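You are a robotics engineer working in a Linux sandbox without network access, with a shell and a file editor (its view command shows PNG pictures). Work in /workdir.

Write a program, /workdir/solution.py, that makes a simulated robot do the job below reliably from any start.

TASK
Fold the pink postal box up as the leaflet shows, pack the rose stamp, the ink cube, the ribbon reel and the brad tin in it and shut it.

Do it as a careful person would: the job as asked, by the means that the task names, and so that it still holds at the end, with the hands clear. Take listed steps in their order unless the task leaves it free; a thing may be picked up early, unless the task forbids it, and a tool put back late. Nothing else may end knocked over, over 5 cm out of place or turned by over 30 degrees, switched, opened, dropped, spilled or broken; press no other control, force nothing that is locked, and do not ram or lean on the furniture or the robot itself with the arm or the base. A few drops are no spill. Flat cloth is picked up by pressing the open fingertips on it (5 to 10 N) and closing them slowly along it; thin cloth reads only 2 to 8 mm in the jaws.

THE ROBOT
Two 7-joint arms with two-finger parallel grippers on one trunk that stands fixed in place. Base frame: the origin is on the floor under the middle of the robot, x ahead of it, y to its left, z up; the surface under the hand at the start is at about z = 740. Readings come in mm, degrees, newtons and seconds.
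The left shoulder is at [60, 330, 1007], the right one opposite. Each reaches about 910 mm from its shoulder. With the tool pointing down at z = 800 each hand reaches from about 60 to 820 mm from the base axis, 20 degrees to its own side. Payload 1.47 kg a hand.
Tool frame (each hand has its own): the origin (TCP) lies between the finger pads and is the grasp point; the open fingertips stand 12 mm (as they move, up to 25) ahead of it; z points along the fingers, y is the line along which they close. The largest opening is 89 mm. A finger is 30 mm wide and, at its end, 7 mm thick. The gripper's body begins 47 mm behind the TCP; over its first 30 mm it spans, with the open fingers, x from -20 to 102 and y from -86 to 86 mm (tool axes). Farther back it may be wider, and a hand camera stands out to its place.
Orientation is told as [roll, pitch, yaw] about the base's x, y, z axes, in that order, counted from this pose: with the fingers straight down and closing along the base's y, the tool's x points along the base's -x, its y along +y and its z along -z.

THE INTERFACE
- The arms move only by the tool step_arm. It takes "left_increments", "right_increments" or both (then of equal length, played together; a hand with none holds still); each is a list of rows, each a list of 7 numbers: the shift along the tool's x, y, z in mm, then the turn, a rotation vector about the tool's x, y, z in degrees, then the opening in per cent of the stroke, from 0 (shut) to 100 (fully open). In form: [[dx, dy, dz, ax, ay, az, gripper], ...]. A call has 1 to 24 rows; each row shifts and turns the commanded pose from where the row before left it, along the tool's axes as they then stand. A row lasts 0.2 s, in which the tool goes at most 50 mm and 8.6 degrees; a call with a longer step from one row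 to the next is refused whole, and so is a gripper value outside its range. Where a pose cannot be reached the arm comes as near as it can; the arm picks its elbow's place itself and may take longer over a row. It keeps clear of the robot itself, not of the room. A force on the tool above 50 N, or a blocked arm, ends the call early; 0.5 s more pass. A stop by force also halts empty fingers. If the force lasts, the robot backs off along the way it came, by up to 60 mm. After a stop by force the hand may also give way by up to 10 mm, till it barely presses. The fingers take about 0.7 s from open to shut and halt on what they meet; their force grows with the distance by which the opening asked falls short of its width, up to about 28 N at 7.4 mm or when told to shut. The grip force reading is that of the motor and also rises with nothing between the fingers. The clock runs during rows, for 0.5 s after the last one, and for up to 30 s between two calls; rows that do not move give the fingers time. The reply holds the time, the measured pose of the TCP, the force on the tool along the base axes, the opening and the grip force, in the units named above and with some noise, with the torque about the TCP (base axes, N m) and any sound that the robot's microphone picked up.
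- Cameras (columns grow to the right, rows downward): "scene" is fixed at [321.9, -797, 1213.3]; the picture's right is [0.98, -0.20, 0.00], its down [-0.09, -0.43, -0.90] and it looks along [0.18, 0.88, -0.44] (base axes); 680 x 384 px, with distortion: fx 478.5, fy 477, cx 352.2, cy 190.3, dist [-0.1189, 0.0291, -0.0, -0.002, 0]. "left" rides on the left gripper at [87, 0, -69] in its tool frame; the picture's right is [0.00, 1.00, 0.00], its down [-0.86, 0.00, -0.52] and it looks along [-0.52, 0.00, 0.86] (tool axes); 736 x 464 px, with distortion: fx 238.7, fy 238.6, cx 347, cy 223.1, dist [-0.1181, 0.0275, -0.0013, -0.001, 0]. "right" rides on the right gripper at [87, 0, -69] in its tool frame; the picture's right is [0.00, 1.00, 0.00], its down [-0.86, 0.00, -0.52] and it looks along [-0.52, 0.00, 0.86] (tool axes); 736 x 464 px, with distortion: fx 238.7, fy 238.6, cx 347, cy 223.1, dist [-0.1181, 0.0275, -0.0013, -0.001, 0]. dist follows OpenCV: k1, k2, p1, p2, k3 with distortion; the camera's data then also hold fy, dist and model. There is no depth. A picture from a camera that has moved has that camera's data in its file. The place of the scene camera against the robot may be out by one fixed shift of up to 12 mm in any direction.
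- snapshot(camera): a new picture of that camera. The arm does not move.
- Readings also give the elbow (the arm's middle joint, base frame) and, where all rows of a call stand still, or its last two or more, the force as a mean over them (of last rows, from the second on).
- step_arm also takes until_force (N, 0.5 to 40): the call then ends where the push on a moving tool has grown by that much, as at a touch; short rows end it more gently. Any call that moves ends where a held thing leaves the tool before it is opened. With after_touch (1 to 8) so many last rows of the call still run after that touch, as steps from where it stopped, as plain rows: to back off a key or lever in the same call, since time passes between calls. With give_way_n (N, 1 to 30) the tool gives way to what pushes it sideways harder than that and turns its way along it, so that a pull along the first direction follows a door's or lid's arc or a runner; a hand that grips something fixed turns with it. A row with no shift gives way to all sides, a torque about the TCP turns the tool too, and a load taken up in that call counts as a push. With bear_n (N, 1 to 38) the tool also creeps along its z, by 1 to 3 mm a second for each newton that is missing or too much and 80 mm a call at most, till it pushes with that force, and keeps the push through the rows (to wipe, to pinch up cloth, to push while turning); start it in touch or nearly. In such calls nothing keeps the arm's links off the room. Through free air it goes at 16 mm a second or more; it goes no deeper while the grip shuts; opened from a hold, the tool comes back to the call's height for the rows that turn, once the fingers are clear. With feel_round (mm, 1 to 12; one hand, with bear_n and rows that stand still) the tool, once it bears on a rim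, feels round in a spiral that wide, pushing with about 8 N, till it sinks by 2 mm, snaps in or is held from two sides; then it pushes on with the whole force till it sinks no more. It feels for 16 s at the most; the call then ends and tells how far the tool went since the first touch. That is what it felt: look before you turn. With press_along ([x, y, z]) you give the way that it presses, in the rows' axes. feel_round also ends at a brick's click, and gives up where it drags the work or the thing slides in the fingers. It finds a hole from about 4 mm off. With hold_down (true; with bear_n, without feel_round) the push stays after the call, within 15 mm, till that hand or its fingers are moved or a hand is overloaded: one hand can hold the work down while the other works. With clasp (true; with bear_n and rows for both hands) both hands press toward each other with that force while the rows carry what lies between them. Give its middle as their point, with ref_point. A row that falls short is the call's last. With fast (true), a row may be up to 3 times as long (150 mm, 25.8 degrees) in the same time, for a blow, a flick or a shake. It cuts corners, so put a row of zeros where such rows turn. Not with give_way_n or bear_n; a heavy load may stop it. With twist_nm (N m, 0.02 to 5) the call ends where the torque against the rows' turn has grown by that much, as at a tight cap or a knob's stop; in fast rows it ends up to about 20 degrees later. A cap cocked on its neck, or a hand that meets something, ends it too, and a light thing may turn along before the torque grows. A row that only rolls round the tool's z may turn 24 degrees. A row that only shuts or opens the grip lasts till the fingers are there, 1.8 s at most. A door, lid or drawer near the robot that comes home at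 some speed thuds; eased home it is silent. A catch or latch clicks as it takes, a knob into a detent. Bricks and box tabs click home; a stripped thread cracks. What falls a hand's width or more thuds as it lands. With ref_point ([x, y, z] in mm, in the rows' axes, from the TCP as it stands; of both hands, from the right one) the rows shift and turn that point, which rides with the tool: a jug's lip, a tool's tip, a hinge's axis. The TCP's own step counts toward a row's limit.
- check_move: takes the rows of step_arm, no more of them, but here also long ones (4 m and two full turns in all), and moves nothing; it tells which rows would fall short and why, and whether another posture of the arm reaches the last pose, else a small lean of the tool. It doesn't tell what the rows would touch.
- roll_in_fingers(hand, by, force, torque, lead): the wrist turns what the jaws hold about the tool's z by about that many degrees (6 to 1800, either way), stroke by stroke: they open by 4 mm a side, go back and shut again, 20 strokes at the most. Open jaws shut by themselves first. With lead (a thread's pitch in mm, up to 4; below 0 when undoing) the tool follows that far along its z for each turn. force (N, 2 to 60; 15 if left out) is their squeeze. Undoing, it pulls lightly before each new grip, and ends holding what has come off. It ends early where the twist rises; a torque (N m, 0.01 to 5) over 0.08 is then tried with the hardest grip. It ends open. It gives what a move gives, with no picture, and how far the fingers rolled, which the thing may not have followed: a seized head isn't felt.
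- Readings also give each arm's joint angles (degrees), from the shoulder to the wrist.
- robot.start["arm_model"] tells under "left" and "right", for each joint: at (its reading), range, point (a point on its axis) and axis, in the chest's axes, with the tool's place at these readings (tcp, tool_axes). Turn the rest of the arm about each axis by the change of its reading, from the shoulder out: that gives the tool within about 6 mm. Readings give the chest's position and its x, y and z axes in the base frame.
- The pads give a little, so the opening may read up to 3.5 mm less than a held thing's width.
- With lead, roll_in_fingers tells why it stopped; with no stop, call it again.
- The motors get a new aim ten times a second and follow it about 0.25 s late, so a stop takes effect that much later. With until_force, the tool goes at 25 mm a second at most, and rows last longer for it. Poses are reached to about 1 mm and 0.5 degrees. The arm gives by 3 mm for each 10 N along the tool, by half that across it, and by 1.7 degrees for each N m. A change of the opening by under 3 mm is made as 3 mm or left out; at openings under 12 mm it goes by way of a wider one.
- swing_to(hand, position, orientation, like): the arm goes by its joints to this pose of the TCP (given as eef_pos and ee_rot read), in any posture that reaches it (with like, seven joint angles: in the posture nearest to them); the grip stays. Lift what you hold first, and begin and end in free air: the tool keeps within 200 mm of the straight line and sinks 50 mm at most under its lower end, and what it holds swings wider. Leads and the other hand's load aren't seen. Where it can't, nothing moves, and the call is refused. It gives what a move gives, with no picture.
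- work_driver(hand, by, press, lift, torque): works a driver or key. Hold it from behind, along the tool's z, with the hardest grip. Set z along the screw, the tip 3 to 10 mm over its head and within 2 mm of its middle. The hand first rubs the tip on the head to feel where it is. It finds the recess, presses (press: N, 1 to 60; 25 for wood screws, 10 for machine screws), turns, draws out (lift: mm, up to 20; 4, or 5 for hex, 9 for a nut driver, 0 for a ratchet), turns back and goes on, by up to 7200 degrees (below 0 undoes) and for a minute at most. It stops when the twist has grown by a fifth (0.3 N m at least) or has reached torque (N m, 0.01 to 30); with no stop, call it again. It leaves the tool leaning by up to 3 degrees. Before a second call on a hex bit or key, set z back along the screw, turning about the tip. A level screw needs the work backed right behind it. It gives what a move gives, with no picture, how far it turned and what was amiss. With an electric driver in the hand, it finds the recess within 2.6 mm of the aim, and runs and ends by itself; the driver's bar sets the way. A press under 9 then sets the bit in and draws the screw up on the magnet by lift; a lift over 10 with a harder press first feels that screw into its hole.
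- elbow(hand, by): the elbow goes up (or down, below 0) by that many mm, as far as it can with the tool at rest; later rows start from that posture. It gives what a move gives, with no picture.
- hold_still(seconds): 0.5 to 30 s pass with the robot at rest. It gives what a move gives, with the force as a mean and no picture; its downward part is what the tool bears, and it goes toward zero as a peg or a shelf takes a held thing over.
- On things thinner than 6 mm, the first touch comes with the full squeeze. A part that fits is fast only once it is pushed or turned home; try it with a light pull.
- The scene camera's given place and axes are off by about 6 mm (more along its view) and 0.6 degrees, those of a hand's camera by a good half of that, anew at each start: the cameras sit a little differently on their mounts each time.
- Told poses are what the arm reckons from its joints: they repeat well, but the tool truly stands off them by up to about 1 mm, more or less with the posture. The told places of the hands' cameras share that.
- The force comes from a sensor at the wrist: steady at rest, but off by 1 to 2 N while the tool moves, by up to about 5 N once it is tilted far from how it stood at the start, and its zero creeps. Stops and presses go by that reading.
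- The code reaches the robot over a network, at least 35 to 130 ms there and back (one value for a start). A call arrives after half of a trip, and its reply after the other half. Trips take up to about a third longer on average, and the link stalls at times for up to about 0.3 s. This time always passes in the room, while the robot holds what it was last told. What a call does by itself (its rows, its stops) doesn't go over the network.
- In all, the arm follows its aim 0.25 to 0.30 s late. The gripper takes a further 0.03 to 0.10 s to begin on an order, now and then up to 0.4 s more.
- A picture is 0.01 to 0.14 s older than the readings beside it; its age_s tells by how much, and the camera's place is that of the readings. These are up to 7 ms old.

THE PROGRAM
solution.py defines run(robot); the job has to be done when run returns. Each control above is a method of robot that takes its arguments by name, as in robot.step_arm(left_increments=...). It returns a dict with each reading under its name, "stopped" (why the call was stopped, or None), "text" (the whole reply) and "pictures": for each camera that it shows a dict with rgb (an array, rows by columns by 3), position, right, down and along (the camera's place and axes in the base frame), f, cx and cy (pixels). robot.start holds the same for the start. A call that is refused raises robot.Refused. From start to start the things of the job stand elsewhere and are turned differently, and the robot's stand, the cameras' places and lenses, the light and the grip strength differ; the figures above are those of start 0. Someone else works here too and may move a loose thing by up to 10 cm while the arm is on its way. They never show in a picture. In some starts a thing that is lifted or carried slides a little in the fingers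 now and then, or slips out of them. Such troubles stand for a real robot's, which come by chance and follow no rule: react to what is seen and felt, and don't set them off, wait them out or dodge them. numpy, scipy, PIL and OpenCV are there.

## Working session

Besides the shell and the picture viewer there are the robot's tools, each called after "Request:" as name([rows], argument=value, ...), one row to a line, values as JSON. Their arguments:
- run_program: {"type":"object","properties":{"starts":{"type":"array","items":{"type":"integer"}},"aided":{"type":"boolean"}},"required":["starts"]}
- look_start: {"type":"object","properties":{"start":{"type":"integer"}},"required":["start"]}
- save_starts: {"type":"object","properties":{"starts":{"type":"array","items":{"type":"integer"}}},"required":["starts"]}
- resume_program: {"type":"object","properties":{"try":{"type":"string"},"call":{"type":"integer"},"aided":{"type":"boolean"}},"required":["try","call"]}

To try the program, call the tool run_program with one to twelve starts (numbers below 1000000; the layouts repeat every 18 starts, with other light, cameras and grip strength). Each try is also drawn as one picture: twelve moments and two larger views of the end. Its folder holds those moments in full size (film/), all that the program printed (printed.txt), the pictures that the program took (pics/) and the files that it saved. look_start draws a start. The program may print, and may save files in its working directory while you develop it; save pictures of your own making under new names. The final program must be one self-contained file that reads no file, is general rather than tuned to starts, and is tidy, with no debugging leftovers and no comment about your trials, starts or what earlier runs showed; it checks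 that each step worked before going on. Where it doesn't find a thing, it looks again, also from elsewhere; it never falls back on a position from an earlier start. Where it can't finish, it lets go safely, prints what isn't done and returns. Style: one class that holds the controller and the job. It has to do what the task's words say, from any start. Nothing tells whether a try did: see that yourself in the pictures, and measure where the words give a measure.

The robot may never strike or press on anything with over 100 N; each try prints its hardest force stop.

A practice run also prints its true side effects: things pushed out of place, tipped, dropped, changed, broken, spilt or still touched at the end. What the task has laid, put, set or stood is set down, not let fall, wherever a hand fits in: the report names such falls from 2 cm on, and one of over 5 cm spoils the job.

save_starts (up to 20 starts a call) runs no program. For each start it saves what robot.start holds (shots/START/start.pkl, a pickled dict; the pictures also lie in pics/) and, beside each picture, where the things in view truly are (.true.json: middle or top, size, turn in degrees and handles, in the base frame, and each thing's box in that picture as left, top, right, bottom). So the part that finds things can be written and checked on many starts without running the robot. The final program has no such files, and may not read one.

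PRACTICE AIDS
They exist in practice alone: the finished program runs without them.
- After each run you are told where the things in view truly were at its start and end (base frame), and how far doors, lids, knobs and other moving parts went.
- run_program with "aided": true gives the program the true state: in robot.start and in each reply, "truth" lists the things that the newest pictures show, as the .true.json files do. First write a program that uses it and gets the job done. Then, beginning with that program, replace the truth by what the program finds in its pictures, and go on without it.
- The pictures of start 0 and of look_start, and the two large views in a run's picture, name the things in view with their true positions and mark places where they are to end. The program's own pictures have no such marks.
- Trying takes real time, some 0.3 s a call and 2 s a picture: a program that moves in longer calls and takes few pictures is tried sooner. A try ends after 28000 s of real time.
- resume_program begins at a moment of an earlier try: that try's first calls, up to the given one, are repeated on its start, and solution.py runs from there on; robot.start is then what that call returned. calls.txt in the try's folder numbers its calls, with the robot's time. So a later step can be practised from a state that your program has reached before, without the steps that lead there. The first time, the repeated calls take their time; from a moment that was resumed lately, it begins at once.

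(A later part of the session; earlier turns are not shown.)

```bash
cd /workdir; cat src/f_fold.py
```

```text
    # ------------------------------------------------------------------ holding the box

    def hold_floor(self, hand, spot):
        """Presses the box's floor to the table with fingertips that lean out of the way."""
        if self.holding == (hand, spot) and self.force(hand)[2] > 20:
            return
        self.let_go()
        axes = tool(180, (0, 35 * np.sign(spot[1])))
        self.travel({hand: self.at((*spot, 75), axes)})
        self.look()
        self.go(hand, self.at((*spot, 75), axes), self.at((*spot, 14), axes))
        self.holding = (hand, spot)
        self.go(hand, self.at((*spot, -4), axes), step=4, until_force=3)
        for force in (28, 32):
            self.go(hand, self.bearing(hand, Z * force), step=5)
        if self.force(hand)[2] < 22 or not 0 < self.tip(hand)[2] < 11:
            raise RuntimeError("the fingertips don't bear on the box's floor")

    def hold_front(self, place):
        """Takes the front wall between the fingers, draws the tray to `place` and holds it down."""
        hand, axes = self.front_hand, tool(180)
        if self.holding != (hand, 'front'):
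            self.let_go()
            self.travel({hand: self.at((0, 78.3, 75), axes, 32)})
            self.look()
            self.go(hand, self.at((0, 78.3, 60), axes, 32))
            self.lower(hand, self.at((0, 78.3, 22), axes, 32))
            self.holding = (hand, 'front')
            if not 7 < self.grip(hand, 0) < 14:
                raise RuntimeError('the front wall is not between the fingers')
        if np.linalg.norm((self.place - place) * (1, 1, 3)) > 15:
            self.draw(hand, (0, 78.3, 22), axes, place)
        self.go(hand, self.loaded(hand, self.at((0, 78.3, 22), axes), Z * 10))

    def let_go(self):
        """Takes the hand that holds the box off it."""
        if self.holding:
            (hand, spot), self.holding = self.holding, None
            if spot == 'front':
                self.go(hand, self.bearing(hand, np.zeros(3)))
                self.grip(hand, 32)
            self.withdraw(hand, 100)

    # ------------------------------------------------------------------ folding the tray

    def finger_back(self, crease, out, axes):
        """For a shut upright hand: a function that gives the pose with its back so far out
        from a crease and its tip so high."""
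        offset = np.round(-out @ axes) * 7
        return lambda far, high: self.at(crease + out * far + Z * high, axes, 0, offset)

    def lift_edge(self, hand, crease, out, width, axes, push, stiffness, top):
        """Raises a flat panel: the back of a finger slides over the table against its cut
        edge, presses on that and swings about the crease. Returns the table's height."""
        def arc(angle):
            c, s = cos_sin(angle)
            bending = min(190, stiffness * angle) / width
            force = (out * c + Z * s) * push + (out * s - Z * c) * bending
            pose = self.shifted(hand, (out * (c - 1) + Z * s) * width)
            return self.loaded(hand, pose, force - self.force(hand))

        finger, holder = self.finger_back(crease, out, axes), self.holding[0]
        self.go(hand, finger(width + 3.5, 75), finger(width + 3.5, 27))
        self.lower(hand, finger(width + 3.5, 3.5))
        self.settle(hand)
        for probe in (0, -1.2, -2.4, -3.6):
            self.go(hand, *[finger(width + 3.5, probe)] * 2)
            if self.force(hand)[2] > 1.5:
                break
        level = self.tip(hand)[2]
        for _ in range(14):
            felt, height = self.force(hand) @ out, self.tip(hand)[2] - level
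            if felt > push - 1 or height > 2:
                break
            seated = felt > 3.5 or height < .25 or self.force(hand)[2] > 2.5
            aim = min(felt + 4, push + 1) * seated
            self.move({hand: [self.bearing(hand, out * aim + Z * 3.5)] * 2,
                       holder: [self.bearing(holder, Z * 31 - out * .45 * felt)]})
        self.go(hand, *map(arc, sweep(0, top, 7)))
        self.move({hand: [finger(width + 8, width * cos_sin(top)[1] - 4), finger(width + 8, 7)],
                   holder: [self.bearing(holder, Z * 31)]})
        return level

    def fold_side(self, side):
        """Folds a side wall so far over that it springs back to upright."""
        def on_wall(angle, pushing=True):
            c, s = cos_sin(angle)
            if angle <= 90:
                pose = finger(51 * c + 1.5 * s, max(low, 51 * s - np.interp(angle, [30, 60], [6.5, 9])))
                force = out * np.interp(angle, [30, 50, 90], [9, 6, 4])
            else:
                radius = np.interp(angle, [90, 110], [42, 38])
                pose = finger(radius * c + 1.5 * s, 1.5 + radius * s - 1.5 * c)
                force = (out * s - Z * c) * np.interp(angle, [90, 130, 164], [5, 8, 16])
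            return self.loaded(hand, pose, force * pushing)

        out = X * SIGN[side]
        facing_front = side == 'near' and self.to_box(np.zeros(3))[1] < -20
        end = SIGN['front' if facing_front else 'back']
        hand, holder = (self.front_hand, self.back_hand)[::end]
        axes = tool(end * (180 + 90 * SIGN[side]))
        if not self.holding:
            self.park(hand)
        self.hold_floor(holder, (-30 * SIGN[side], -25 * end))
        self.travel({hand: self.at(145 * out + (0, 35 * end, 75), axes)})
        self.look(side)
        low = 5
        if self.angles[side] < 15:
            low = .7 + self.lift_edge(hand, 81.5 * out + 35 * end * Y, out, 51, axes, 13, 11, 48)
        finger = self.finger_back(81.5 * out + 48 * end * Y, out, axes)
        self.go(hand, finger(58, self.tip(hand)[2]), finger(57, low + 2), finger(51, low + 2),
                *map(on_wall, (12, 19, 26, 34, 42, 52)))
        if self.angles[side] < 50 and self.force(hand) @ out < 1.5:
            self.go(hand, finger(30, 65))
            return False
        self.go(hand, *map(on_wall, (64, 77, 90, *sweep(90, 164, 12))))
        self.wait(5)
        self.go(hand, *(on_wall(angle, False) for angle in (140, 122, 105, 98, 92, 86, 80, 70)),
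                finger(24, 75))
        self.angles.update({side: 89, f'{side} back ear': -36, f'{side} front ear': -36})
        self.look(side, f'{side} back ear', f'{side} front ear')
        return self.angles[side] > 82

    def fold_ear(self, side, end):
        """Sweeps an ear far in, so that it springs back to square with its wall."""
        def on_ear(angle, height):
            c, s = cos_sin(angle)
            outside = 1.5 + 15 * abs(c) + 12 * abs(s)
            return finger(85 - 36 * s + outside * c, 78.3 + 36 * c + outside * s, height)

        def finger(x, y, z):
            return self.at((x * SIGN[side], y * SIGN[end], z), axes)

        name, axes = f'{side} {end} ear', tool(180, (0, 10 * SIGN[end]))
        hand, holder = (self.front_hand, self.back_hand)[::SIGN[end]]
        self.hold_floor(holder, (-30, 25) if end == 'back' else (0, -40))
        start = min(self.angles[name], 0) - 15
        self.travel({hand: on_ear(start, 75)})
        self.go(hand, on_ear(start, 55))
        self.lower(hand, on_ear(start, 27), 6)
        self.go(hand, *(on_ear(angle, np.interp(angle, [0, 60], [27, 19]))
                        for angle in sweep(start, 158, 16)))
        self.wait(4)
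        path = [on_ear(angle, 19) for angle in sweep(158, 65, 24)]
        if end == 'front':
            path += [finger(120, 118, 32), *(finger(x, 60, 38) for x in (122, 106, 99, 95, 95, 99, 103, 112))]
        self.go(hand, *path, self.above(path[-1], 75 - self.to_box(path[-1].position)[2] + 24))
        self.angles[name] = 90
        self.look(name)
        return 80 < self.angles[name] < 105

    def roll_front(self):
        """Raises the front wall, rolls the inner wall over the ears and clicks its tabs home."""
        def raising(angle):
            (c, s), radius = cos_sin(angle), np.interp(angle, [18, 41, 70], [63, 65, 68])
            return self.loaded(hand, finger(radius * c, 1.5 + radius * s), (Y * s - Z * c) * 3.5)

        def jaws(inner, height, gap):
            return self.at((30, inner + gap / 2, height), tool(180, (15, 0)), gap)

        def rolling(angle, radius, outer=None):
            c, s = cos_sin(angle)
            inner, height = 80 - radius * s + 1.5 * c, 63 + radius * c + 1.5 * s
            return jaws(inner + 7, height, 0) if outer is None else jaws(inner, height, outer - inner)

        def astride(outer, height, gap, lean):
            return self.at((30, outer, height), tool(180, (15, lean)), gap, -Y * gap / 2)

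        def on_rim(height, force=0):
            return self.loaded(helper, self.at((-58, 77, height), tool(-90, (0, -20))), Z * force)

        def press_rim(force):
            if abs(self.force(helper)[2] - force) > 3:
                self.go(helper, *[self.bearing(helper, Z * force)] * 2)

        hand, helper = self.front_hand, self.back_hand
        self.hold_floor(helper, (0, -40))
        finger = self.finger_back(vec(30, 81.5, 0), Y, tool(180))
        self.travel({hand: finger(115, 75)})
        self.look('front', 'rim', 'inner')
        if self.angles['front'] < 30:
            if self.angles['inner'] < 20:
                self.lift_edge(hand, vec(30, 139.4, 0), Y, 51.7, tool(180), 10, 4, 76)
            self.go(hand, *(finger(y - 81.5, z) for y, z in
                            [(199, 7), (192, 6), (183, 8), (176, 13), (167, 17), (154, 18), (143, 20)]))
            if self.force(hand)[1] < 2:
                self.go(hand, finger(90, 25), finger(115, 75))
                return False
            self.go(hand, *map(raising, (25, 33, 42, 55, 68, 81)), jaws(77, 76, 0), jaws(62, 76, 0))
            self.go(hand, rolling(75, 38))
            self.go(hand, *(jaws(50.7, 74.3, gap) for gap in (9, 18, 27, 36, 48)))
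        else:
            self.travel({hand: astride(128, 90, STROKE, 0)})
            self.lower(hand, astride(128, 36, STROKE, 0))
            self.go(hand, astride(104, 42, STROKE, 10), astride(86, 50, STROKE, 18), step=8)
            self.go(hand, *(astride(86, 50, gap, 20) for gap in (70, 55, 42, 42)))
        self.angles.update(front=50, rim=30, inner=76)
        for stage in ((95, 33, 98), (115, 33, 93), (135, 34, 86), (155, 35, 84)):
            self.go(hand, rolling(*stage), step=6)
            if self.force(hand)[2] > 22:
                raise RuntimeError('the inner wall jams')
        self.go(hand, jaws(67, 28, 16), step=3)
        self.let_go()
        self.go(helper, self.at((-58, -40, 90), tool(-110, (0, -30))),
                self.at((-58, 40, 85), tool(-90, (0, -20))), on_rim(70), on_rim(62))
        self.settle(helper)
        self.sounds = ''
        self.move({helper: [on_rim(58, 8)] * 2, hand: [jaws(66.7, 27, 16)] * 2})
        for gap in (9, 10, 8, 10, 9, 11) * 2:
            self.move({helper: [on_rim(56, 18)] * 3, hand: [jaws(68.7, 25, 14)] * 3})
            self.move({helper: [on_rim(54, 26)] * 3, hand: [jaws(82.7 - gap, 23, gap)] * 3})
            for force, height in ((36, 22), (41, 18), (43, 15)):
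                if 'click' not in self.sounds:
                    press_rim(force)
                    self.go(hand, *[jaws(82.7 - gap, height, gap)] * 2)
            if 'click' in self.sounds:
                break
        else:
            self.go(helper, on_rim(60), self.at((-58, 0, 110), tool(-90, (0, -20))))
            self.grip(hand, STROKE)
            raise RuntimeError("the inner wall's tabs don't click home")
        self.go(hand, *[jaws(69, 20, 18)] * 2)
        press_rim(36)
        self.wait(4)
        self.go(helper, on_rim(60), self.at((-58, 0, 110), tool(-90, (0, -20))))
        self.travel({helper: self.at((0, -130, 170), tool(-135))})
        self.go(hand, *[jaws(62, 20, 32)] * 2, jaws(62, 90, 32))
        self.angles.update(front=90, rim=90, inner=90)
        self.look('front')
        if self.angles['front'] < 75:
            return False
        self.angles.update(dict.fromkeys(self.loose, 90))
        self.loose, self.tray_place = [], self.place
        return True

    # ------------------------------------------------------------------ folding the lid

    def raise_back(self):
        """Tips the tray to get a finger under the lid, and swings lid and back wall upright."""
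        def tipped(angle):
            tilt = turn(X, -angle)
            return self.at(83 * Y + tilt @ (0, -4.7, 22), tilt @ tool(180))

        def under_lid(angle, radius=220):
            _, along, inward = lid_frame(angle)
            clear = 1.5 + 7 * abs(cos_sin(angle - 45)[0])
            return self.at(along * radius - inward * clear + (0, -81.5, 1.5), axes)

        hand, axes = self.back_hand, tool(-180, (0, -45))
        self.hold_front(self.tray_place)
        self.travel({hand: self.at((0, -365, 70), axes)})
        self.look('back')
        self.go(self.front_hand, *map(tipped, (0, 3, 6, 9, 12, 14)))
        self.go(hand, self.at((0, -360, 19), axes), self.at((0, -302, 19), axes), step=20)
        self.go(self.front_hand, *map(tipped, (10, 6, 3, 0)))
        self.hold_front(self.place)
        self.go(hand, *map(under_lid, sweep(8, 98, 10)))
        self.wait(3)
        self.go(hand, *map(under_lid, sweep(98, 30, 12)), under_lid(26, 290))
        self.angles['back'] = 35
        self.look_at_lid('lid')
        return self.angles['back'] > 25

    def look_at_lid(self, *unsure):
        """Looks from where the edges of the wings and the flap show against the table."""
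        self.travel({self.back_hand: self.at((0, -235, 235), tool(-90))})
        self.look('back', *unsure)

    def fold_wing(self, side):
        """Pinches a wing and rolls it so far that it springs back to square with the lid."""
        def on_wing(angle, gap, distance=120):
            c, s = cos_sin(angle)
            out = X * SIGN[side] * c + inward * s
            point = crease + X * SIGN[side] * 77 + along * distance + out * 43
            return self.at(point, tool_along(out * SIGN[side], -along), gap)

        hand, name, (x, y, yaw) = self.back_hand, f'{side} wing', self.tray_place
        if side == 'near':
            x, yaw = min(x + 30, 450), 10 * self.mirror
        self.hold_front((x, y, yaw))
        crease, along, inward = lid_frame(self.angles['back'], self.angles['lid'])
        start = self.angles[name]
        self.travel({hand: on_wing(start, 50, 230)})
        self.go(hand, on_wing(start, 50), step=30)
        self.grip(hand, 0)
        most = 154 if start < 90 else 28
        self.go(hand, *(on_wing(angle, 0) for angle in sweep(start, most, 8)))
        self.wait(6)
        self.go(hand, *(on_wing(angle, 0) for angle in sweep(most, 90, 8)))
        self.grip(hand, 36)
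        self.go(hand, on_wing(90, 36, 235))
        self.angles.update({name: 88, 'flap': -20})
        self.look_at_lid(name, 'flap')
        return 86.5 < self.angles[name] < 96

    def fold_flap(self):
        """Pinches the flap and folds it. It is left a little open, to lock when tucked in."""
        def on_flap(opening, angle, gap, radius=10):
            crease, along, inward = lid_frame(opening, self.angles['lid'])
            c, s = cos_sin(angle)
            out = along * c + inward * s
            return self.at(crease + along * 152.9 + out * radius, tool_along(X, -out), gap)

        hand, rest, start = self.back_hand, self.angles['back'], self.angles['flap']
        self.hold_front(self.tray_place)
        facing = max(start, -10)
        self.travel({hand: on_flap(rest, facing, 62, 80)})
        self.go(hand, on_flap(rest, facing, 62), step=30)
        self.grip(hand, 0)
        self.go(hand, *(on_flap(*stage, 0) for stage in np.linspace((rest, facing), (18, 115), 17)))
        self.wait(4)
        self.go(hand, *(on_flap(*stage, 0) for stage in np.linspace((18, 115), (rest, 67), 8)[1:]))
        self.grip(hand, 28)
        self.go(hand, on_flap(rest, 67, 28, 80))
        self.angles.update(back=rest - 3, flap=65)
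        self.look_at_lid('flap')
        return 55 < self.angles['flap'] < 78

    def shut(self):
        """Swings the lid over against a backstop, tucks the flap in and presses the lid home."""
        def front_tip(point, lean):
            return self.at(point, tool(180, (0, lean)), 0, (0, 7, 0))

        def on_lid(angle, distance, lean, gap=0):
            crease, along, inward = lid_frame(min(angle, 89), max(angle - 89, 0))
            axes = tool(-180, (0, -lean))
            corners = [-Y * (gap / 2 + 7), -Y * (gap / 2 if gap else -7)]
            offset = max(corners, key=lambda corner: axes @ corner @ inward)
            return self.at(crease + along * distance - inward * 1.5, axes, gap, offset)

        def astride(angle):
            crease, along, inward = lid_frame(89, angle - 89)
            upper = crease + along * np.interp(angle, [115, 155], [62, 66]) - inward * 1.5
            span = upper - (0, -83.5 - np.interp(angle, [115, 155], [14, 0]), 38)
            gap, lean = np.linalg.norm(span), np.degrees(np.arctan2(span[2], span[1]))
            return self.at(upper, tool(-180, (0, -lean)), gap, -Y * gap / 2)

        def on_flap(angle, flap, radius=21, clear=0):
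            crease, along, inward = lid_frame(89, angle - 89)
            c, s = cos_sin(flap)
            return front_tip(crease + along * 152.9 + (along * c + inward * s) * radius
                             + (along * s - inward * c) * (1.5 + clear), 22)

        def press(paths, force):
            if self.move(paths, until_force=force):
                raise RuntimeError('the lid jams')

        front, back = self.front_hand, self.back_hand
        self.travel({front: front_tip((0, 160, 110), 50), back: on_lid(25, 260, 30)})
        self.look('back')
        low = np.clip(self.angles['back'] - 11, 14, 30)
        self.move({front: [front_tip((0, y, 40), 50) for y in (100, 88, 83.5)],
                   back: [on_lid(low, 220, 60), on_lid(low, 135, 60)]})
        self.go(back, *(on_lid(angle, np.interp(angle, [30, 60, 115], [135, 130, 62]),
                               np.interp(angle, [30, 70, 120], [60, 65, 50]))
                        for angle in sweep(low, 115, 6)))
        self.go(back, *(on_lid(118, 62, 52, gap) for gap in (18, 36, 54, 71)), astride(121))
        press({back: list(map(astride, sweep(121, 155, 4.3)))}, 10)
        self.go(front, front_tip((0, 125, 60), 50), front_tip((0, 135, 120), 30))
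        self.angles.update(back=89, lid=62, flap=68)
        self.look('lid')
        reached = np.clip(self.angles['back'] + self.angles['lid'], 130, 165)
        self.move({front: [on_flap(reached, 55, 28, 15)], back: [astride(min(reached + 1, 157))]})
        self.go(front, *(self.loaded(front, on_flap(reached, flap), Y * (flap - 60) / 8)
                         for flap in (65, 75, 85, 93, 101)))
        angles = sweep(reached, 169, 3)
        press({front: [self.loaded(front, on_flap(angle, 101), Y * 5) for angle in angles],
               back: list(map(astride, angles))}, 14)
        self.go(front, self.shifted(front, (0, 10, 6)), self.shifted(front, (0, 30, 46)))
        self.go(back, *map(astride, (172, 175, 178, 181)), until_force=12)
        self.wait(3)
        self.go(back, self.shifted(back, (0, -8, 10)), self.shifted(back, (0, -48, 70)))
        self.angles.update(back=89, lid=91, flap=88)
        self.travel({front: self.at((15, 150, 170), tool(180)), back: self.at((15, -150, 170), tool(-180))})
        self.look('lid', 'back')
        return self.angles['back'] + self.angles['lid'] > 172

    # ------------------------------------------------------------------ the job

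    def back_off(self):
        """Sets down what is carried, lets go of the box and takes both hands away."""
        if self.carrying:
            hand, pose = self.way_back
            if self.pose(hand).gap > THINGS[self.carrying].width - 7:
                self.set_down(hand, pose)
            self.carrying = None
        for hand in (self.back_hand, self.front_hand):
            if not self.holding or hand != self.holding[0]:
                self.go(hand, self.pose(hand)._replace(gap=self.told[hand].gap))
                if self.pose(hand).gap > 1:
                    self.grip(hand, min(self.pose(hand).gap + 45, STROKE))
                self.withdraw(hand, 90)
        self.let_go()
        self.park(self.front_hand)
        self.park(self.back_hand)

    def attempt(self, what, step, *arguments):
        """Does a step till its check holds. After a snag it backs off and looks first."""
        snag = None
        for _ in range(5):
            try:
                if snag:
                    self.back_off()
                    if self.things:
                        self.recheck(*self.loose)
                    if self.placed:
                        self.make_room(self.place)
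                snag = None
                if step(*arguments):
                    return
            except (RuntimeError, self.robot.Refused) as error:
                snag = error
        raise RuntimeError(f'could not {what}' + (f': {snag}' if snag else ''))

    def steps(self):
        """The job in the leaflet's order."""
        sides = ('far', 'near')
        return [('find the blank and the four things', self.survey),
                ('fold the near side wall', self.fold_side, 'near'),
                ('draw the blank within reach', self.place_blank),
                ('fold the far side wall', self.fold_side, 'far'),
                *((f'fold the {side} {end} ear', self.fold_ear, side, end)
                  for end in ('back', 'front') for side in sides),
                ('roll the front wall in', self.roll_front),
                ('fold the back wall', self.raise_back),
                *((f'fold the {side} wing', self.fold_wing, side) for side in sides),
                ('fold the flap', self.fold_flap),
                *((f'pack the {name}', self.pack, name) for name in THINGS),
                ('shut the lid', self.shut)]

    def work(self):
        steps = self.steps()
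        try:
            for hand in HANDS:
                self.unwind(hand)
            while steps:
                self.attempt(*steps[0])
                del steps[0]
            print('The box is folded, packed and shut.')
        except (RuntimeError, self.robot.Refused) as error:
            print(f'Stopped: {error}. Not done: ' + ', '.join(step[0] for step in steps) + '.')
            try:
                self.back_off()
            except (RuntimeError, self.robot.Refused) as error:
                print(f'The hands may not be clear: {error}.')


def run(robot):
    BoxPacker(robot).work()
```

```bash
cd /workdir; cat src/e_setup.py src/d_table.py
```

```text
    # ------------------------------------------------------------------ surveying

    def view_from(self, *viewpoints):
        """Takes pictures with both hands, the right one mirroring the left one's poses."""
        views = []
        for x, y, z, yaw in viewpoints:
            self.travel({hand: Pose(vec(x, y * SIGN[hand], TABLE + z), tool(yaw * SIGN[hand]), 0)
                         for hand in HANDS})
            views += [self.snap(hand) for hand in HANDS]
        return views

    def survey(self):
        """Finds the blank, the four things, the table's edge and what else stands about."""
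        views = []
        for viewpoints in (SURVEY, WIDER_SURVEY):
            views += self.view_from(*viewpoints)
            place = self.find_blank(views[:2] + views[8:])
            if self.find_things(views) and place is not None:
                break
        else:
            return False
        reverse = abs(wrap(place[2])) > 90
        self.mirror = -1 if reverse else 1
        self.front_hand, self.back_hand = HANDS[::self.mirror]
        self.set_place((*place[:2], wrap(place[2] + 180 * reverse)))
        if self.fit(views, mounts=True, reaches=(14, 10, 6, 4, 3, 2, 2)) < 500:
            return False
        self.find_things(views)
        self.map_table(views)
        return True

    def find_things(self, views):
        """Updates the places of the things that aren't packed. Returns whether all are seen."""
        found = {name: self.spot(name, views) for name in THINGS if not self.packed(name)}
        self.things.update({name: place for name, place in found.items() if place is not None})
        return all(place is not None for place in found.values())

    def recheck(self, *unsure):
        """Looks at the box and the loose things from above, and from elsewhere if need be."""
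        views = self.view_from(*SURVEY[1:3])
        if not self.find_things(views):
            views += self.view_from(SURVEY[3], *WIDER_SURVEY)
            self.find_things(views)
        self.track(views, unsure)

    # ------------------------------------------------------------------ making room

    def room_distance(self, points, place, parts=len(WORK_ROOM)):
        """How far base-frame points lie outside the room that the box takes at `place`."""
        x, y, _ = ((np.c_[points[:, :2] - place[:2], points[:, 0]] @ turn(Z, place[2]))
                   * (1, self.mirror, 1)).T
        x0, x1, y0, y1 = WORK_ROOM[:parts].T[..., None]
        return np.hypot(np.clip(x, x0, x1) - x, np.clip(y, y0, y1) - y).min(0)

    def in_the_way(self, place, parts=len(WORK_ROOM)):
        return [name for name, spot in self.things.items() if not self.packed(name)
                and self.room_distance(spot[None], place, parts)[0] < THINGS[name].radius + 3]

    def choose_place(self):
        """Where both hands reach all round the box, on the table and clear of other things."""
        def cost(place):
            ideal = (((place - (428, 10 * self.mirror, 2 * self.mirror)) / (22, 40, 6)) ** 2).sum()
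            overhang = self.table_edge + 8 - place[0] + 81.5 * np.abs(cos_sin(place[2])).sum()
            crowding = (self.room_distance(clutter, place) < 12).sum()
            return ideal + max(overhang, 0) + min(crowding, 30) + 1.5 * len(self.in_the_way(place))

        clutter = self.clutter[self.clutter[:, 0] < 720]
        places = np.array(list(product(range(395, 480, 10), range(-140, 141, 20), (-8, -4, 0, 4, 8))))
        best = min(places * 1.0, key=cost)
        return self.place if cost(self.place) < cost(best) + .7 else best

    def free_spot(self, name, places):
        """The nearest spot on the table where a thing is out of the box's way at all `places`."""
        spots = self.table_grid(0, 12, (560, 0), (200, 380)).reshape(-1, 3)
        others = [spot[:2] for other, spot in self.things.items() if other != name]
        room = np.min([self.room_distance(spots, place) for place in places], 0) - 10
        gaps = np.min([room, cKDTree(others).query(spots[:, :2])[0] - 30,
                       spots[:, 0] - self.table_edge - 20,
                       cKDTree(np.r_[self.clutter[:, :2], [(0, 0)]]).query(spots[:, :2])[0] - 20], 0)
        away = np.linalg.norm(spots[:, :2] - self.things[name][:2], axis=1)
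        score = np.minimum(gaps, THINGS[name].radius + 15) - away / 40 - (spots[:, 0] - 640).clip(0) / 5
        return self.to_box(spots[score.argmax()])

    def make_room(self, place):
        """Moves aside the things that the box would meet on its way to `place` or need room there."""
        places = np.linspace(self.place, place, 12)
        names = self.in_the_way(place) + [name for stage in places for name in self.in_the_way(stage, 4)]
        for name in dict.fromkeys(names):
            self.carry(name, self.free_spot(name, places))

    def draw(self, hand, point, axes, goal):
        """Slides the box to a new place with a hand that pinches it at this point."""
        path = []
        for stage in np.linspace(self.place, goal, 8)[1:]:
            self.set_place(stage)
            path.append(self.at(point, axes))
        self.go(hand, *path, step=20)

    def place_blank(self):
        """Draws the blank by its near wall to where it can be worked on."""
        self.let_go()
        goal = self.choose_place()
        self.make_room(goal)
        if goal is not self.place:
            hand, axes = self.back_hand, tool(-90)
            self.park(self.front_hand)
            self.travel({hand: self.at((-81.5, -20, 75), axes, 36)})
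            self.look()
            self.lower(hand, self.at((-81.5, -20, 24), axes, 36))
            if not 1.5 < self.grip(hand, 0) < 6:
                raise RuntimeError('the near wall is not between the fingers')
            self.draw(hand, (-81.5, -20, 23), axes, goal)
            self.grip(hand, 30)
        self.recheck()
        self.placed = np.linalg.norm((self.place - goal) * (1, .5, 3)) < 25
        if self.placed:
            self.make_room(self.place)
        return self.placed

    # ------------------------------------------------------------------ carrying things

    def plan_carry(self, name, target):
        """Chooses a hand and its poses for taking a thing up and setting it down at `target`."""
        def grasp(point, yaw, lean, gap):
            axes, (c, s) = tool(yaw) @ turn(Y, lean), cos_sin(abs(lean))
            middle = point + Z * max(11, 3 + 7 * c + 15 * s)
            return Pose(middle - axes[:, 2] * (tip_lead(thing.width) - 7), axes, thing.width + gap)

        def options(point, yaws, lean, gap, enough):
            poses = [grasp(point, yaw, lean, gap) for yaw in yaws]
            rated = [(min(self.clearance(pose, tops), enough) * 10 / enough, pose) for pose in poses]
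            return {hand: [(score, bearings(hand, pose.axes)[0], pose) for score, pose in rated
                           if self.reaches(hand, pose) and self.reaches(hand, self.above(pose, 70))]
                    for hand in HANDS}

        thing, (x, y, yaw), tops = THINGS[name], self.things[name], self.obstacles(name)
        source = vec(x, y, TABLE + 3 * self.packed(name, 30))
        period = 15 if thing.round else 90 if thing.length == thing.width else 180
        plans = []
        for lean in (0, 12, -12, 24, -24, 36, -36):
            takes = options(source, yaw + np.arange(0, 360, period), lean, 20, 10)
            puts = options(self.to_base(target), self.place[2] + np.arange(0, 360, 15), lean, 8, 3.5)
            for hand in HANDS:
                present = bearings(hand, self.told[hand].axes)[0]
                effort = .15 * abs(lean) + np.linalg.norm(self.told[hand].position - source) / 200
                plans += [(take[0] + put[0] - effort - (abs(take[1] - put[1]) + abs(take[1] - present)) / 100,
                           hand, take[2], put[2]) for take, put in product(takes[hand], puts[hand])]
        if not plans:
            raise RuntimeError(f'the {name} is out of reach')
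        return max(plans, key=lambda plan: plan[0])[1:]

    @staticmethod
    def above(pose, height):
        return pose._replace(position=pose.position + Z * height)

    def sight(self, hand, name, middle, floor=0, reach=150):
        """Looks for a thing near a spot from where the hand is and, as glare or the fingers
        may hide it, then from higher up and to the sides."""
        start = self.told[hand]
        for shift in (0, 0, 0), (-70, 0, 90), (0, 90 * SIGN[hand], 90):
            if any(shift):
                self.travel({hand: start._replace(position=start.position + shift)})
            seen = self.spot(name, [self.snap(hand)], 1.5, floor, middle=middle[:2], reach=(reach, reach))
            if seen is not None:
                self.things[name] = seen
                return True
        return False

    def aim_at(self, name, target):
        """Brings a hand over a thing and looks, till the thing is seen right under it."""
        hand, take, put = self.plan_carry(name, target)
        for _ in range(4):
            self.park(HANDS[hand == 'left'])
            self.travel({hand: self.above(take, 55)})
            if not self.sight(hand, name, self.things[name], 3 * self.packed(name, 30)):
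                break
            before = (hand, take)
            hand, take, put = self.plan_carry(name, target)
            if (hand == before[0] and np.linalg.norm(take.position - before[1].position) < 15
                    and abs(take.axes - before[1].axes).max() < .3):
                return hand, take, put
        raise RuntimeError(f'the {name} is not where it was')

    def carry(self, name, target):
        """Takes a thing up and sets it down at a point of the box frame."""
        self.let_go()
        hand, take, put = self.aim_at(name, target)
        width = THINGS[name].width
        self.travel({hand: self.above(take, 55)})
        self.go(hand, self.above(take, 26))
        self.lower(hand, take)
        if abs(self.grip(hand, width - 10) - width + 1.5) > 5:
            raise RuntimeError(f'the {name} is not between the fingers')
        take, put = (pose._replace(gap=width - 10) for pose in (take, put))
        self.carrying, self.way_back = name, (hand, take)
        x, y, _ = self.to_box(take.position)
        self.go(hand, self.above(take, 30), step=20)
        if y < -90 and target[1] > -90:
            self.travel({hand: take._replace(position=self.to_base((max(x, 190), -50, 100)))})
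        self.set_down(hand, put)
        self.things[name] = vec(*self.to_base(target)[:2], self.things[name][2]
                                + bearings(hand, put.axes)[0] - bearings(hand, take.axes)[0])
        return hand

    def set_down(self, hand, pose):
        """Lowers the carried thing till it stands, and lets go of it."""
        width = THINGS[self.carrying].width
        self.travel({hand: self.above(pose, 65)})
        if self.pose(hand).gap < width - 7:
            raise RuntimeError(f'the {self.carrying} has slipped')
        self.go(hand, self.above(pose, 14), step=20)
        self.go(hand, self.above(pose, -3), step=2, until_force=2.5)
        self.carrying = None
        self.grip(hand, width + 8)
        self.go(hand, self.above(self.told[hand], 30), self.above(self.told[hand], 70), step=20)

    def packed(self, name, slack=0):
        """Whether a thing lies in the box, clear of where the wings and the flap go."""
        if name not in self.things or self.tray_place is None:
            return False
        thing, place = THINGS[name], self.things[name]
        x, y, _ = self.to_box(vec(*place[:2], TABLE))
        c, s = np.abs(cos_sin(place[2] - self.place[2]))
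        across, along = ((thing.radius,) * 2 if thing.round else
                         (vec(c, s) * thing.length + vec(s, c) * thing.width) / 2)
        return abs(x) + across < 73 + slack and -80 - slack < y - along and y + along < 64 + slack

    def pack(self, name):
        """Sets a thing down in the box, as near its berth as the others allow."""
        if not self.packed(name):
            radius = THINGS[name].radius
            spots = np.array(list(product(np.linspace(radius - 68, 68 - radius, 21),
                                          np.linspace(radius - 66, 58 - radius, 21), [3])))
            cost = np.linalg.norm(spots[:, :2] - THINGS[name].berth, axis=1)
            for other, place in self.things.items():
                if other != name:
                    gaps = np.linalg.norm(self.to_base(spots)[:, :2] - place[:2], axis=1)
                    cost += 30 * (radius + THINGS[other].radius + 4 - gaps).clip(0)
            self.look_inside(self.carry(name, spots[cost.argmin()]))
        return self.packed(name)

    def look_inside(self, hand):
        """Sees where the things that should be in the box lie."""
        yaw = bearings(hand, self.told[hand].axes)[0]
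        self.travel({hand: Pose(self.to_base((0, 0, 160)), tool(yaw), STROKE)})
        views = [self.snap(hand)]
        for name in [name for name in THINGS if self.packed(name, 30)]:
            seen = self.spot(name, views, 1.5, 3, middle=self.place[:2], reach=(110, 110))
            if seen is not None:
                self.things[name] = seen
            elif not self.sight(hand, name, self.place, 3, 110):
                del self.things[name]
                raise RuntimeError(f'the {name} is not seen in the box')

    # ------------------------------------------------------------------ seeing the rest

    @staticmethod
    def likeness(name, colour):
        """How much each pixel has the colour of the named thing, from 0 to 1."""
        total = colour.sum(2) + 15
        red, green, blue = np.moveaxis(colour, 2, 0) / total
        if name == 'rose stamp':
            margin = np.minimum(red - blue - .1, 2 * (green - blue - .035))
        elif name == 'ink cube':
            margin = green - np.maximum(red, blue) - .035
        elif name == 'ribbon reel':
            margin = np.minimum(blue - green - .08, 2 * (red - green - .015))
        else:
            bright = total / (cv2.blur(total, (81, 81)) + 1) - 1.1
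            margin = np.min([bright / 4, 3 * (red - blue), 2 * (.06 - abs(red - green)),
                             2 * (.11 - red + blue)], 0)
        return np.clip(.5 + margin / .05, 0, 1).astype(np.float32)

    def spot(self, name, views, cell=3, floor=0, **area):
        """Searches the views for a thing. Returns x, y and turn, or None."""
        length, width, is_round, height, part = THINGS[name][:5]
        grid = self.table_grid(floor + height, cell, **area)
        maps = [self.sample(self.likeness(name, view['colour']), self.project(view, grid), 0)
                for view in views]
        x, y = np.mgrid[-42:43:cell, -42:43:cell]
        best = (.4, None)
        for yaw in [0] if is_round else np.arange(0, 180 if length > width else 90, 3 * cell):
            c, s = cos_sin(yaw)
            outside = (np.hypot(x, y) - part * length / 2 if is_round else
                       np.maximum(abs(c * x + s * y) - length / 2, abs(c * y - s * x) - width / 2))
            inside = np.clip(.5 - outside / cell, 0, 1)
            ring = (1 - inside) * (outside < 12)
            kernel = inside / inside.sum() - 1.3 * ring / ring.sum()
            scores = np.sort([cv2.filter2D(image, -1, kernel) for image in maps], 0)[-2:].mean(0)
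            if scores.max() > best[0]:
                best = (scores.max(), vec(*grid.reshape(-1, 3)[scores.argmax(), :2], yaw))
        return best[1]

    def map_table(self, views):
        """Finds the table's near edge and how high other things may stand on it."""
        grid = self.table_grid(0)
        flat = self.to_box(grid)
        blank = np.min(list(self.depths(1000 * Z, flat.reshape(-1, 3), self.panel_frames()).values()), 0)
        known = ndimage.distance_transform_edt(np.isinf(blank).reshape(grid.shape[:2])) * 4 < 14
        for place in self.things.values():
            known |= np.linalg.norm(grid[..., :2] - place[:2], axis=2) < 46
        about = ~known & (ndimage.distance_transform_edt(~known) < 8)
        marks, steps = [], []
        for view in views:
            pixels = self.project(view, grid)
            clear = pixels[..., 1] < np.minimum(215 + .6 * abs(pixels[..., 0] - view['cx']), 350)
            colour = np.where(clear[..., None], self.sample(view['colour'], pixels), np.nan)
            shade = np.log(colour + 8)
            if np.isfinite(shade[about]).sum() < 300:
                continue
            odd = shade - np.nanmedian(shade[about], 0)
            slope = [np.gradient(shade, axis=axis) for axis in (0, 1)]
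            marks.append(np.where(np.isnan(odd).any(2), np.nan,
                                  (np.ptp(odd, axis=2) > .16) | (odd.mean(2) > .36)
                                  | (np.hypot(*slope).max(2) > .09)))
            usable = ~known & (abs(grid[..., 1]) < 420) & (ndimage.minimum_filter(colour.sum(2), 3) > 45)
            step = np.nan_to_num(slope[0] * usable[..., None])
            steps.append(abs(step.clip(-.04, .04).mean(1)).sum(1))
        xs = grid[:, 0, 0]
        edge = np.sort(steps, 0)[:-1].sum(0) * (xs < self.place[0] - 40)
        self.table_edge = xs[edge > .6 * edge.max()].max()
        seen = np.isfinite(marks).sum(0)
        clutter = (np.nansum(marks, 0) > .5 * seen) & ~known & (grid[..., 0] > self.table_edge + 12)
        clutter = ndimage.binary_fill_holes(ndimage.binary_closing(clutter, iterations=2))
        clutter = ndimage.binary_opening(clutter)
        grid[..., 2] += np.clip(1.6 * 4 * ndimage.distance_transform_edt(clutter), 45, 250)
        self.clutter = grid[::2, ::2][clutter[::2, ::2]]
```

```bash
cd /workdir; cat dev/build.py; cat dev/lg.py; cat dev/ed.py; ls runs | tail -30
```

```text
"""build.py [final] [aid=1] [until=word] [tries=n] [resume=RUN_DIR:word]"""
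import sys, glob, pickle, base64, zlib
src = ''.join(open(f).read() for f in sorted(glob.glob('/workdir/src/[a-z]_*.py')))
o = dict(a.split('=', 1) if '=' in a else (a, 1) for a in sys.argv[1:])
if 'final' not in o:
    c = dict(aid=int(o.get('aid', 0)), until=o.get('until'), tries=int(o.get('tries', 9)), state=None, film=o.get('film'), trip=[(t.rsplit('#')[0], int(t.rsplit('#')[1])) for t in o.get('trip', '').split(',') if t])
    if 'resume' in o:
        d, w = o['resume'].split(':'); S = pickle.load(open(f'/workdir/runs/{d}/states.pkl', 'rb')); k = [k for k in S if w in k][0]
        c.update({'from': k, 'state': base64.b64encode(zlib.compress(pickle.dumps(S[k]))).decode()}); print('resume', d, 'call', S[k][0], k)
    src += f'\n\nCONFIG = {c!r}\n' + open('/workdir/dev/hooks.py').read()
if 'extra' in o: src += open(o['extra']).read()
open('/workdir/solution.py', 'w').write(src); compile(src, 'solution.py', 'exec')
"""lg.py RUN START [from [to]] [-all] [-g regex]: compact view of a log (at most 70 lines)"""
import sys, re
a = sys.argv[1:]; g = None
if '-g' in a: i = a.index('-g'); g = a[i + 1]; del a[i:i + 2]
al = '-all' in a; a = [x for x in a if x != '-all']
for st in a[1].split(','):
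    L = open(f'/workdir/runs/{int(a[0]):03d}_start{st}/log.txt').read().split('\n'); n = 0; out = []; step = ''; on = len(a) < 3
    for l in L:
        m = re.match(r'(\d+) ', l)
        if m: n = int(m[1])
        if len(a) > 2:
            if a[2].isdigit(): on = int(a[2]) <= n <= (int(a[3]) if len(a) > 3 else 1e9)
            elif l.startswith('=='): on = a[2] in l
        if not on: continue
        if g:
            if not re.search(g, l): continue
        elif not al and (re.match(r'\d+ (travel|settle)<\S+ [^|]*\| *$', l) and ' f' not in l or '  SPOT' in l and 'BAD' not in l or l.startswith('  RESULT ok') or re.match(r'\d+ \S+ \| *$', l)): continue
        out.append(re.sub(' +', ' ', l)[:170].rstrip())
    print(f'--- {st}'); print('\n'.join(out[:70])); 
    if len(out) > 70: print('...', len(out) - 70, 'more')
A,B,C,D,E_,F,H=['/workdir/'+p for p in ('src/a_head.py','src/b_motion.py','src/c_vision.py','src/d_table.py','src/e_setup.py','src/f_fold.py','dev/hooks.py')]
def sub(path, old, new, n=1):
    s=open(path).read(); assert s.count(old)==n or n==0 and old in s, (path, old, s.count(old))
    open(path,'w').write(s.replace(old,new))
def between(path, a, b, new):
    s=open(path).read(); i=s.index(a); j=s.index(b,i) if b else len(s); open(path,'w').write(s[:i]+new+s[j:])
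067_start13
067_start14
067_start15
067_start16
067_start4
067_start7
067_start8
068_start36
068_start37
068_start38
068_start39
068_start41
068_start42
068_start45
068_start46
068_start47
068_start53
069_start37
069_start4
069_start45
069_start46
069_start47
069_start7
070_start37
070_start45
070_start47
070_start7
071_start38
072_start36
072_start39
```

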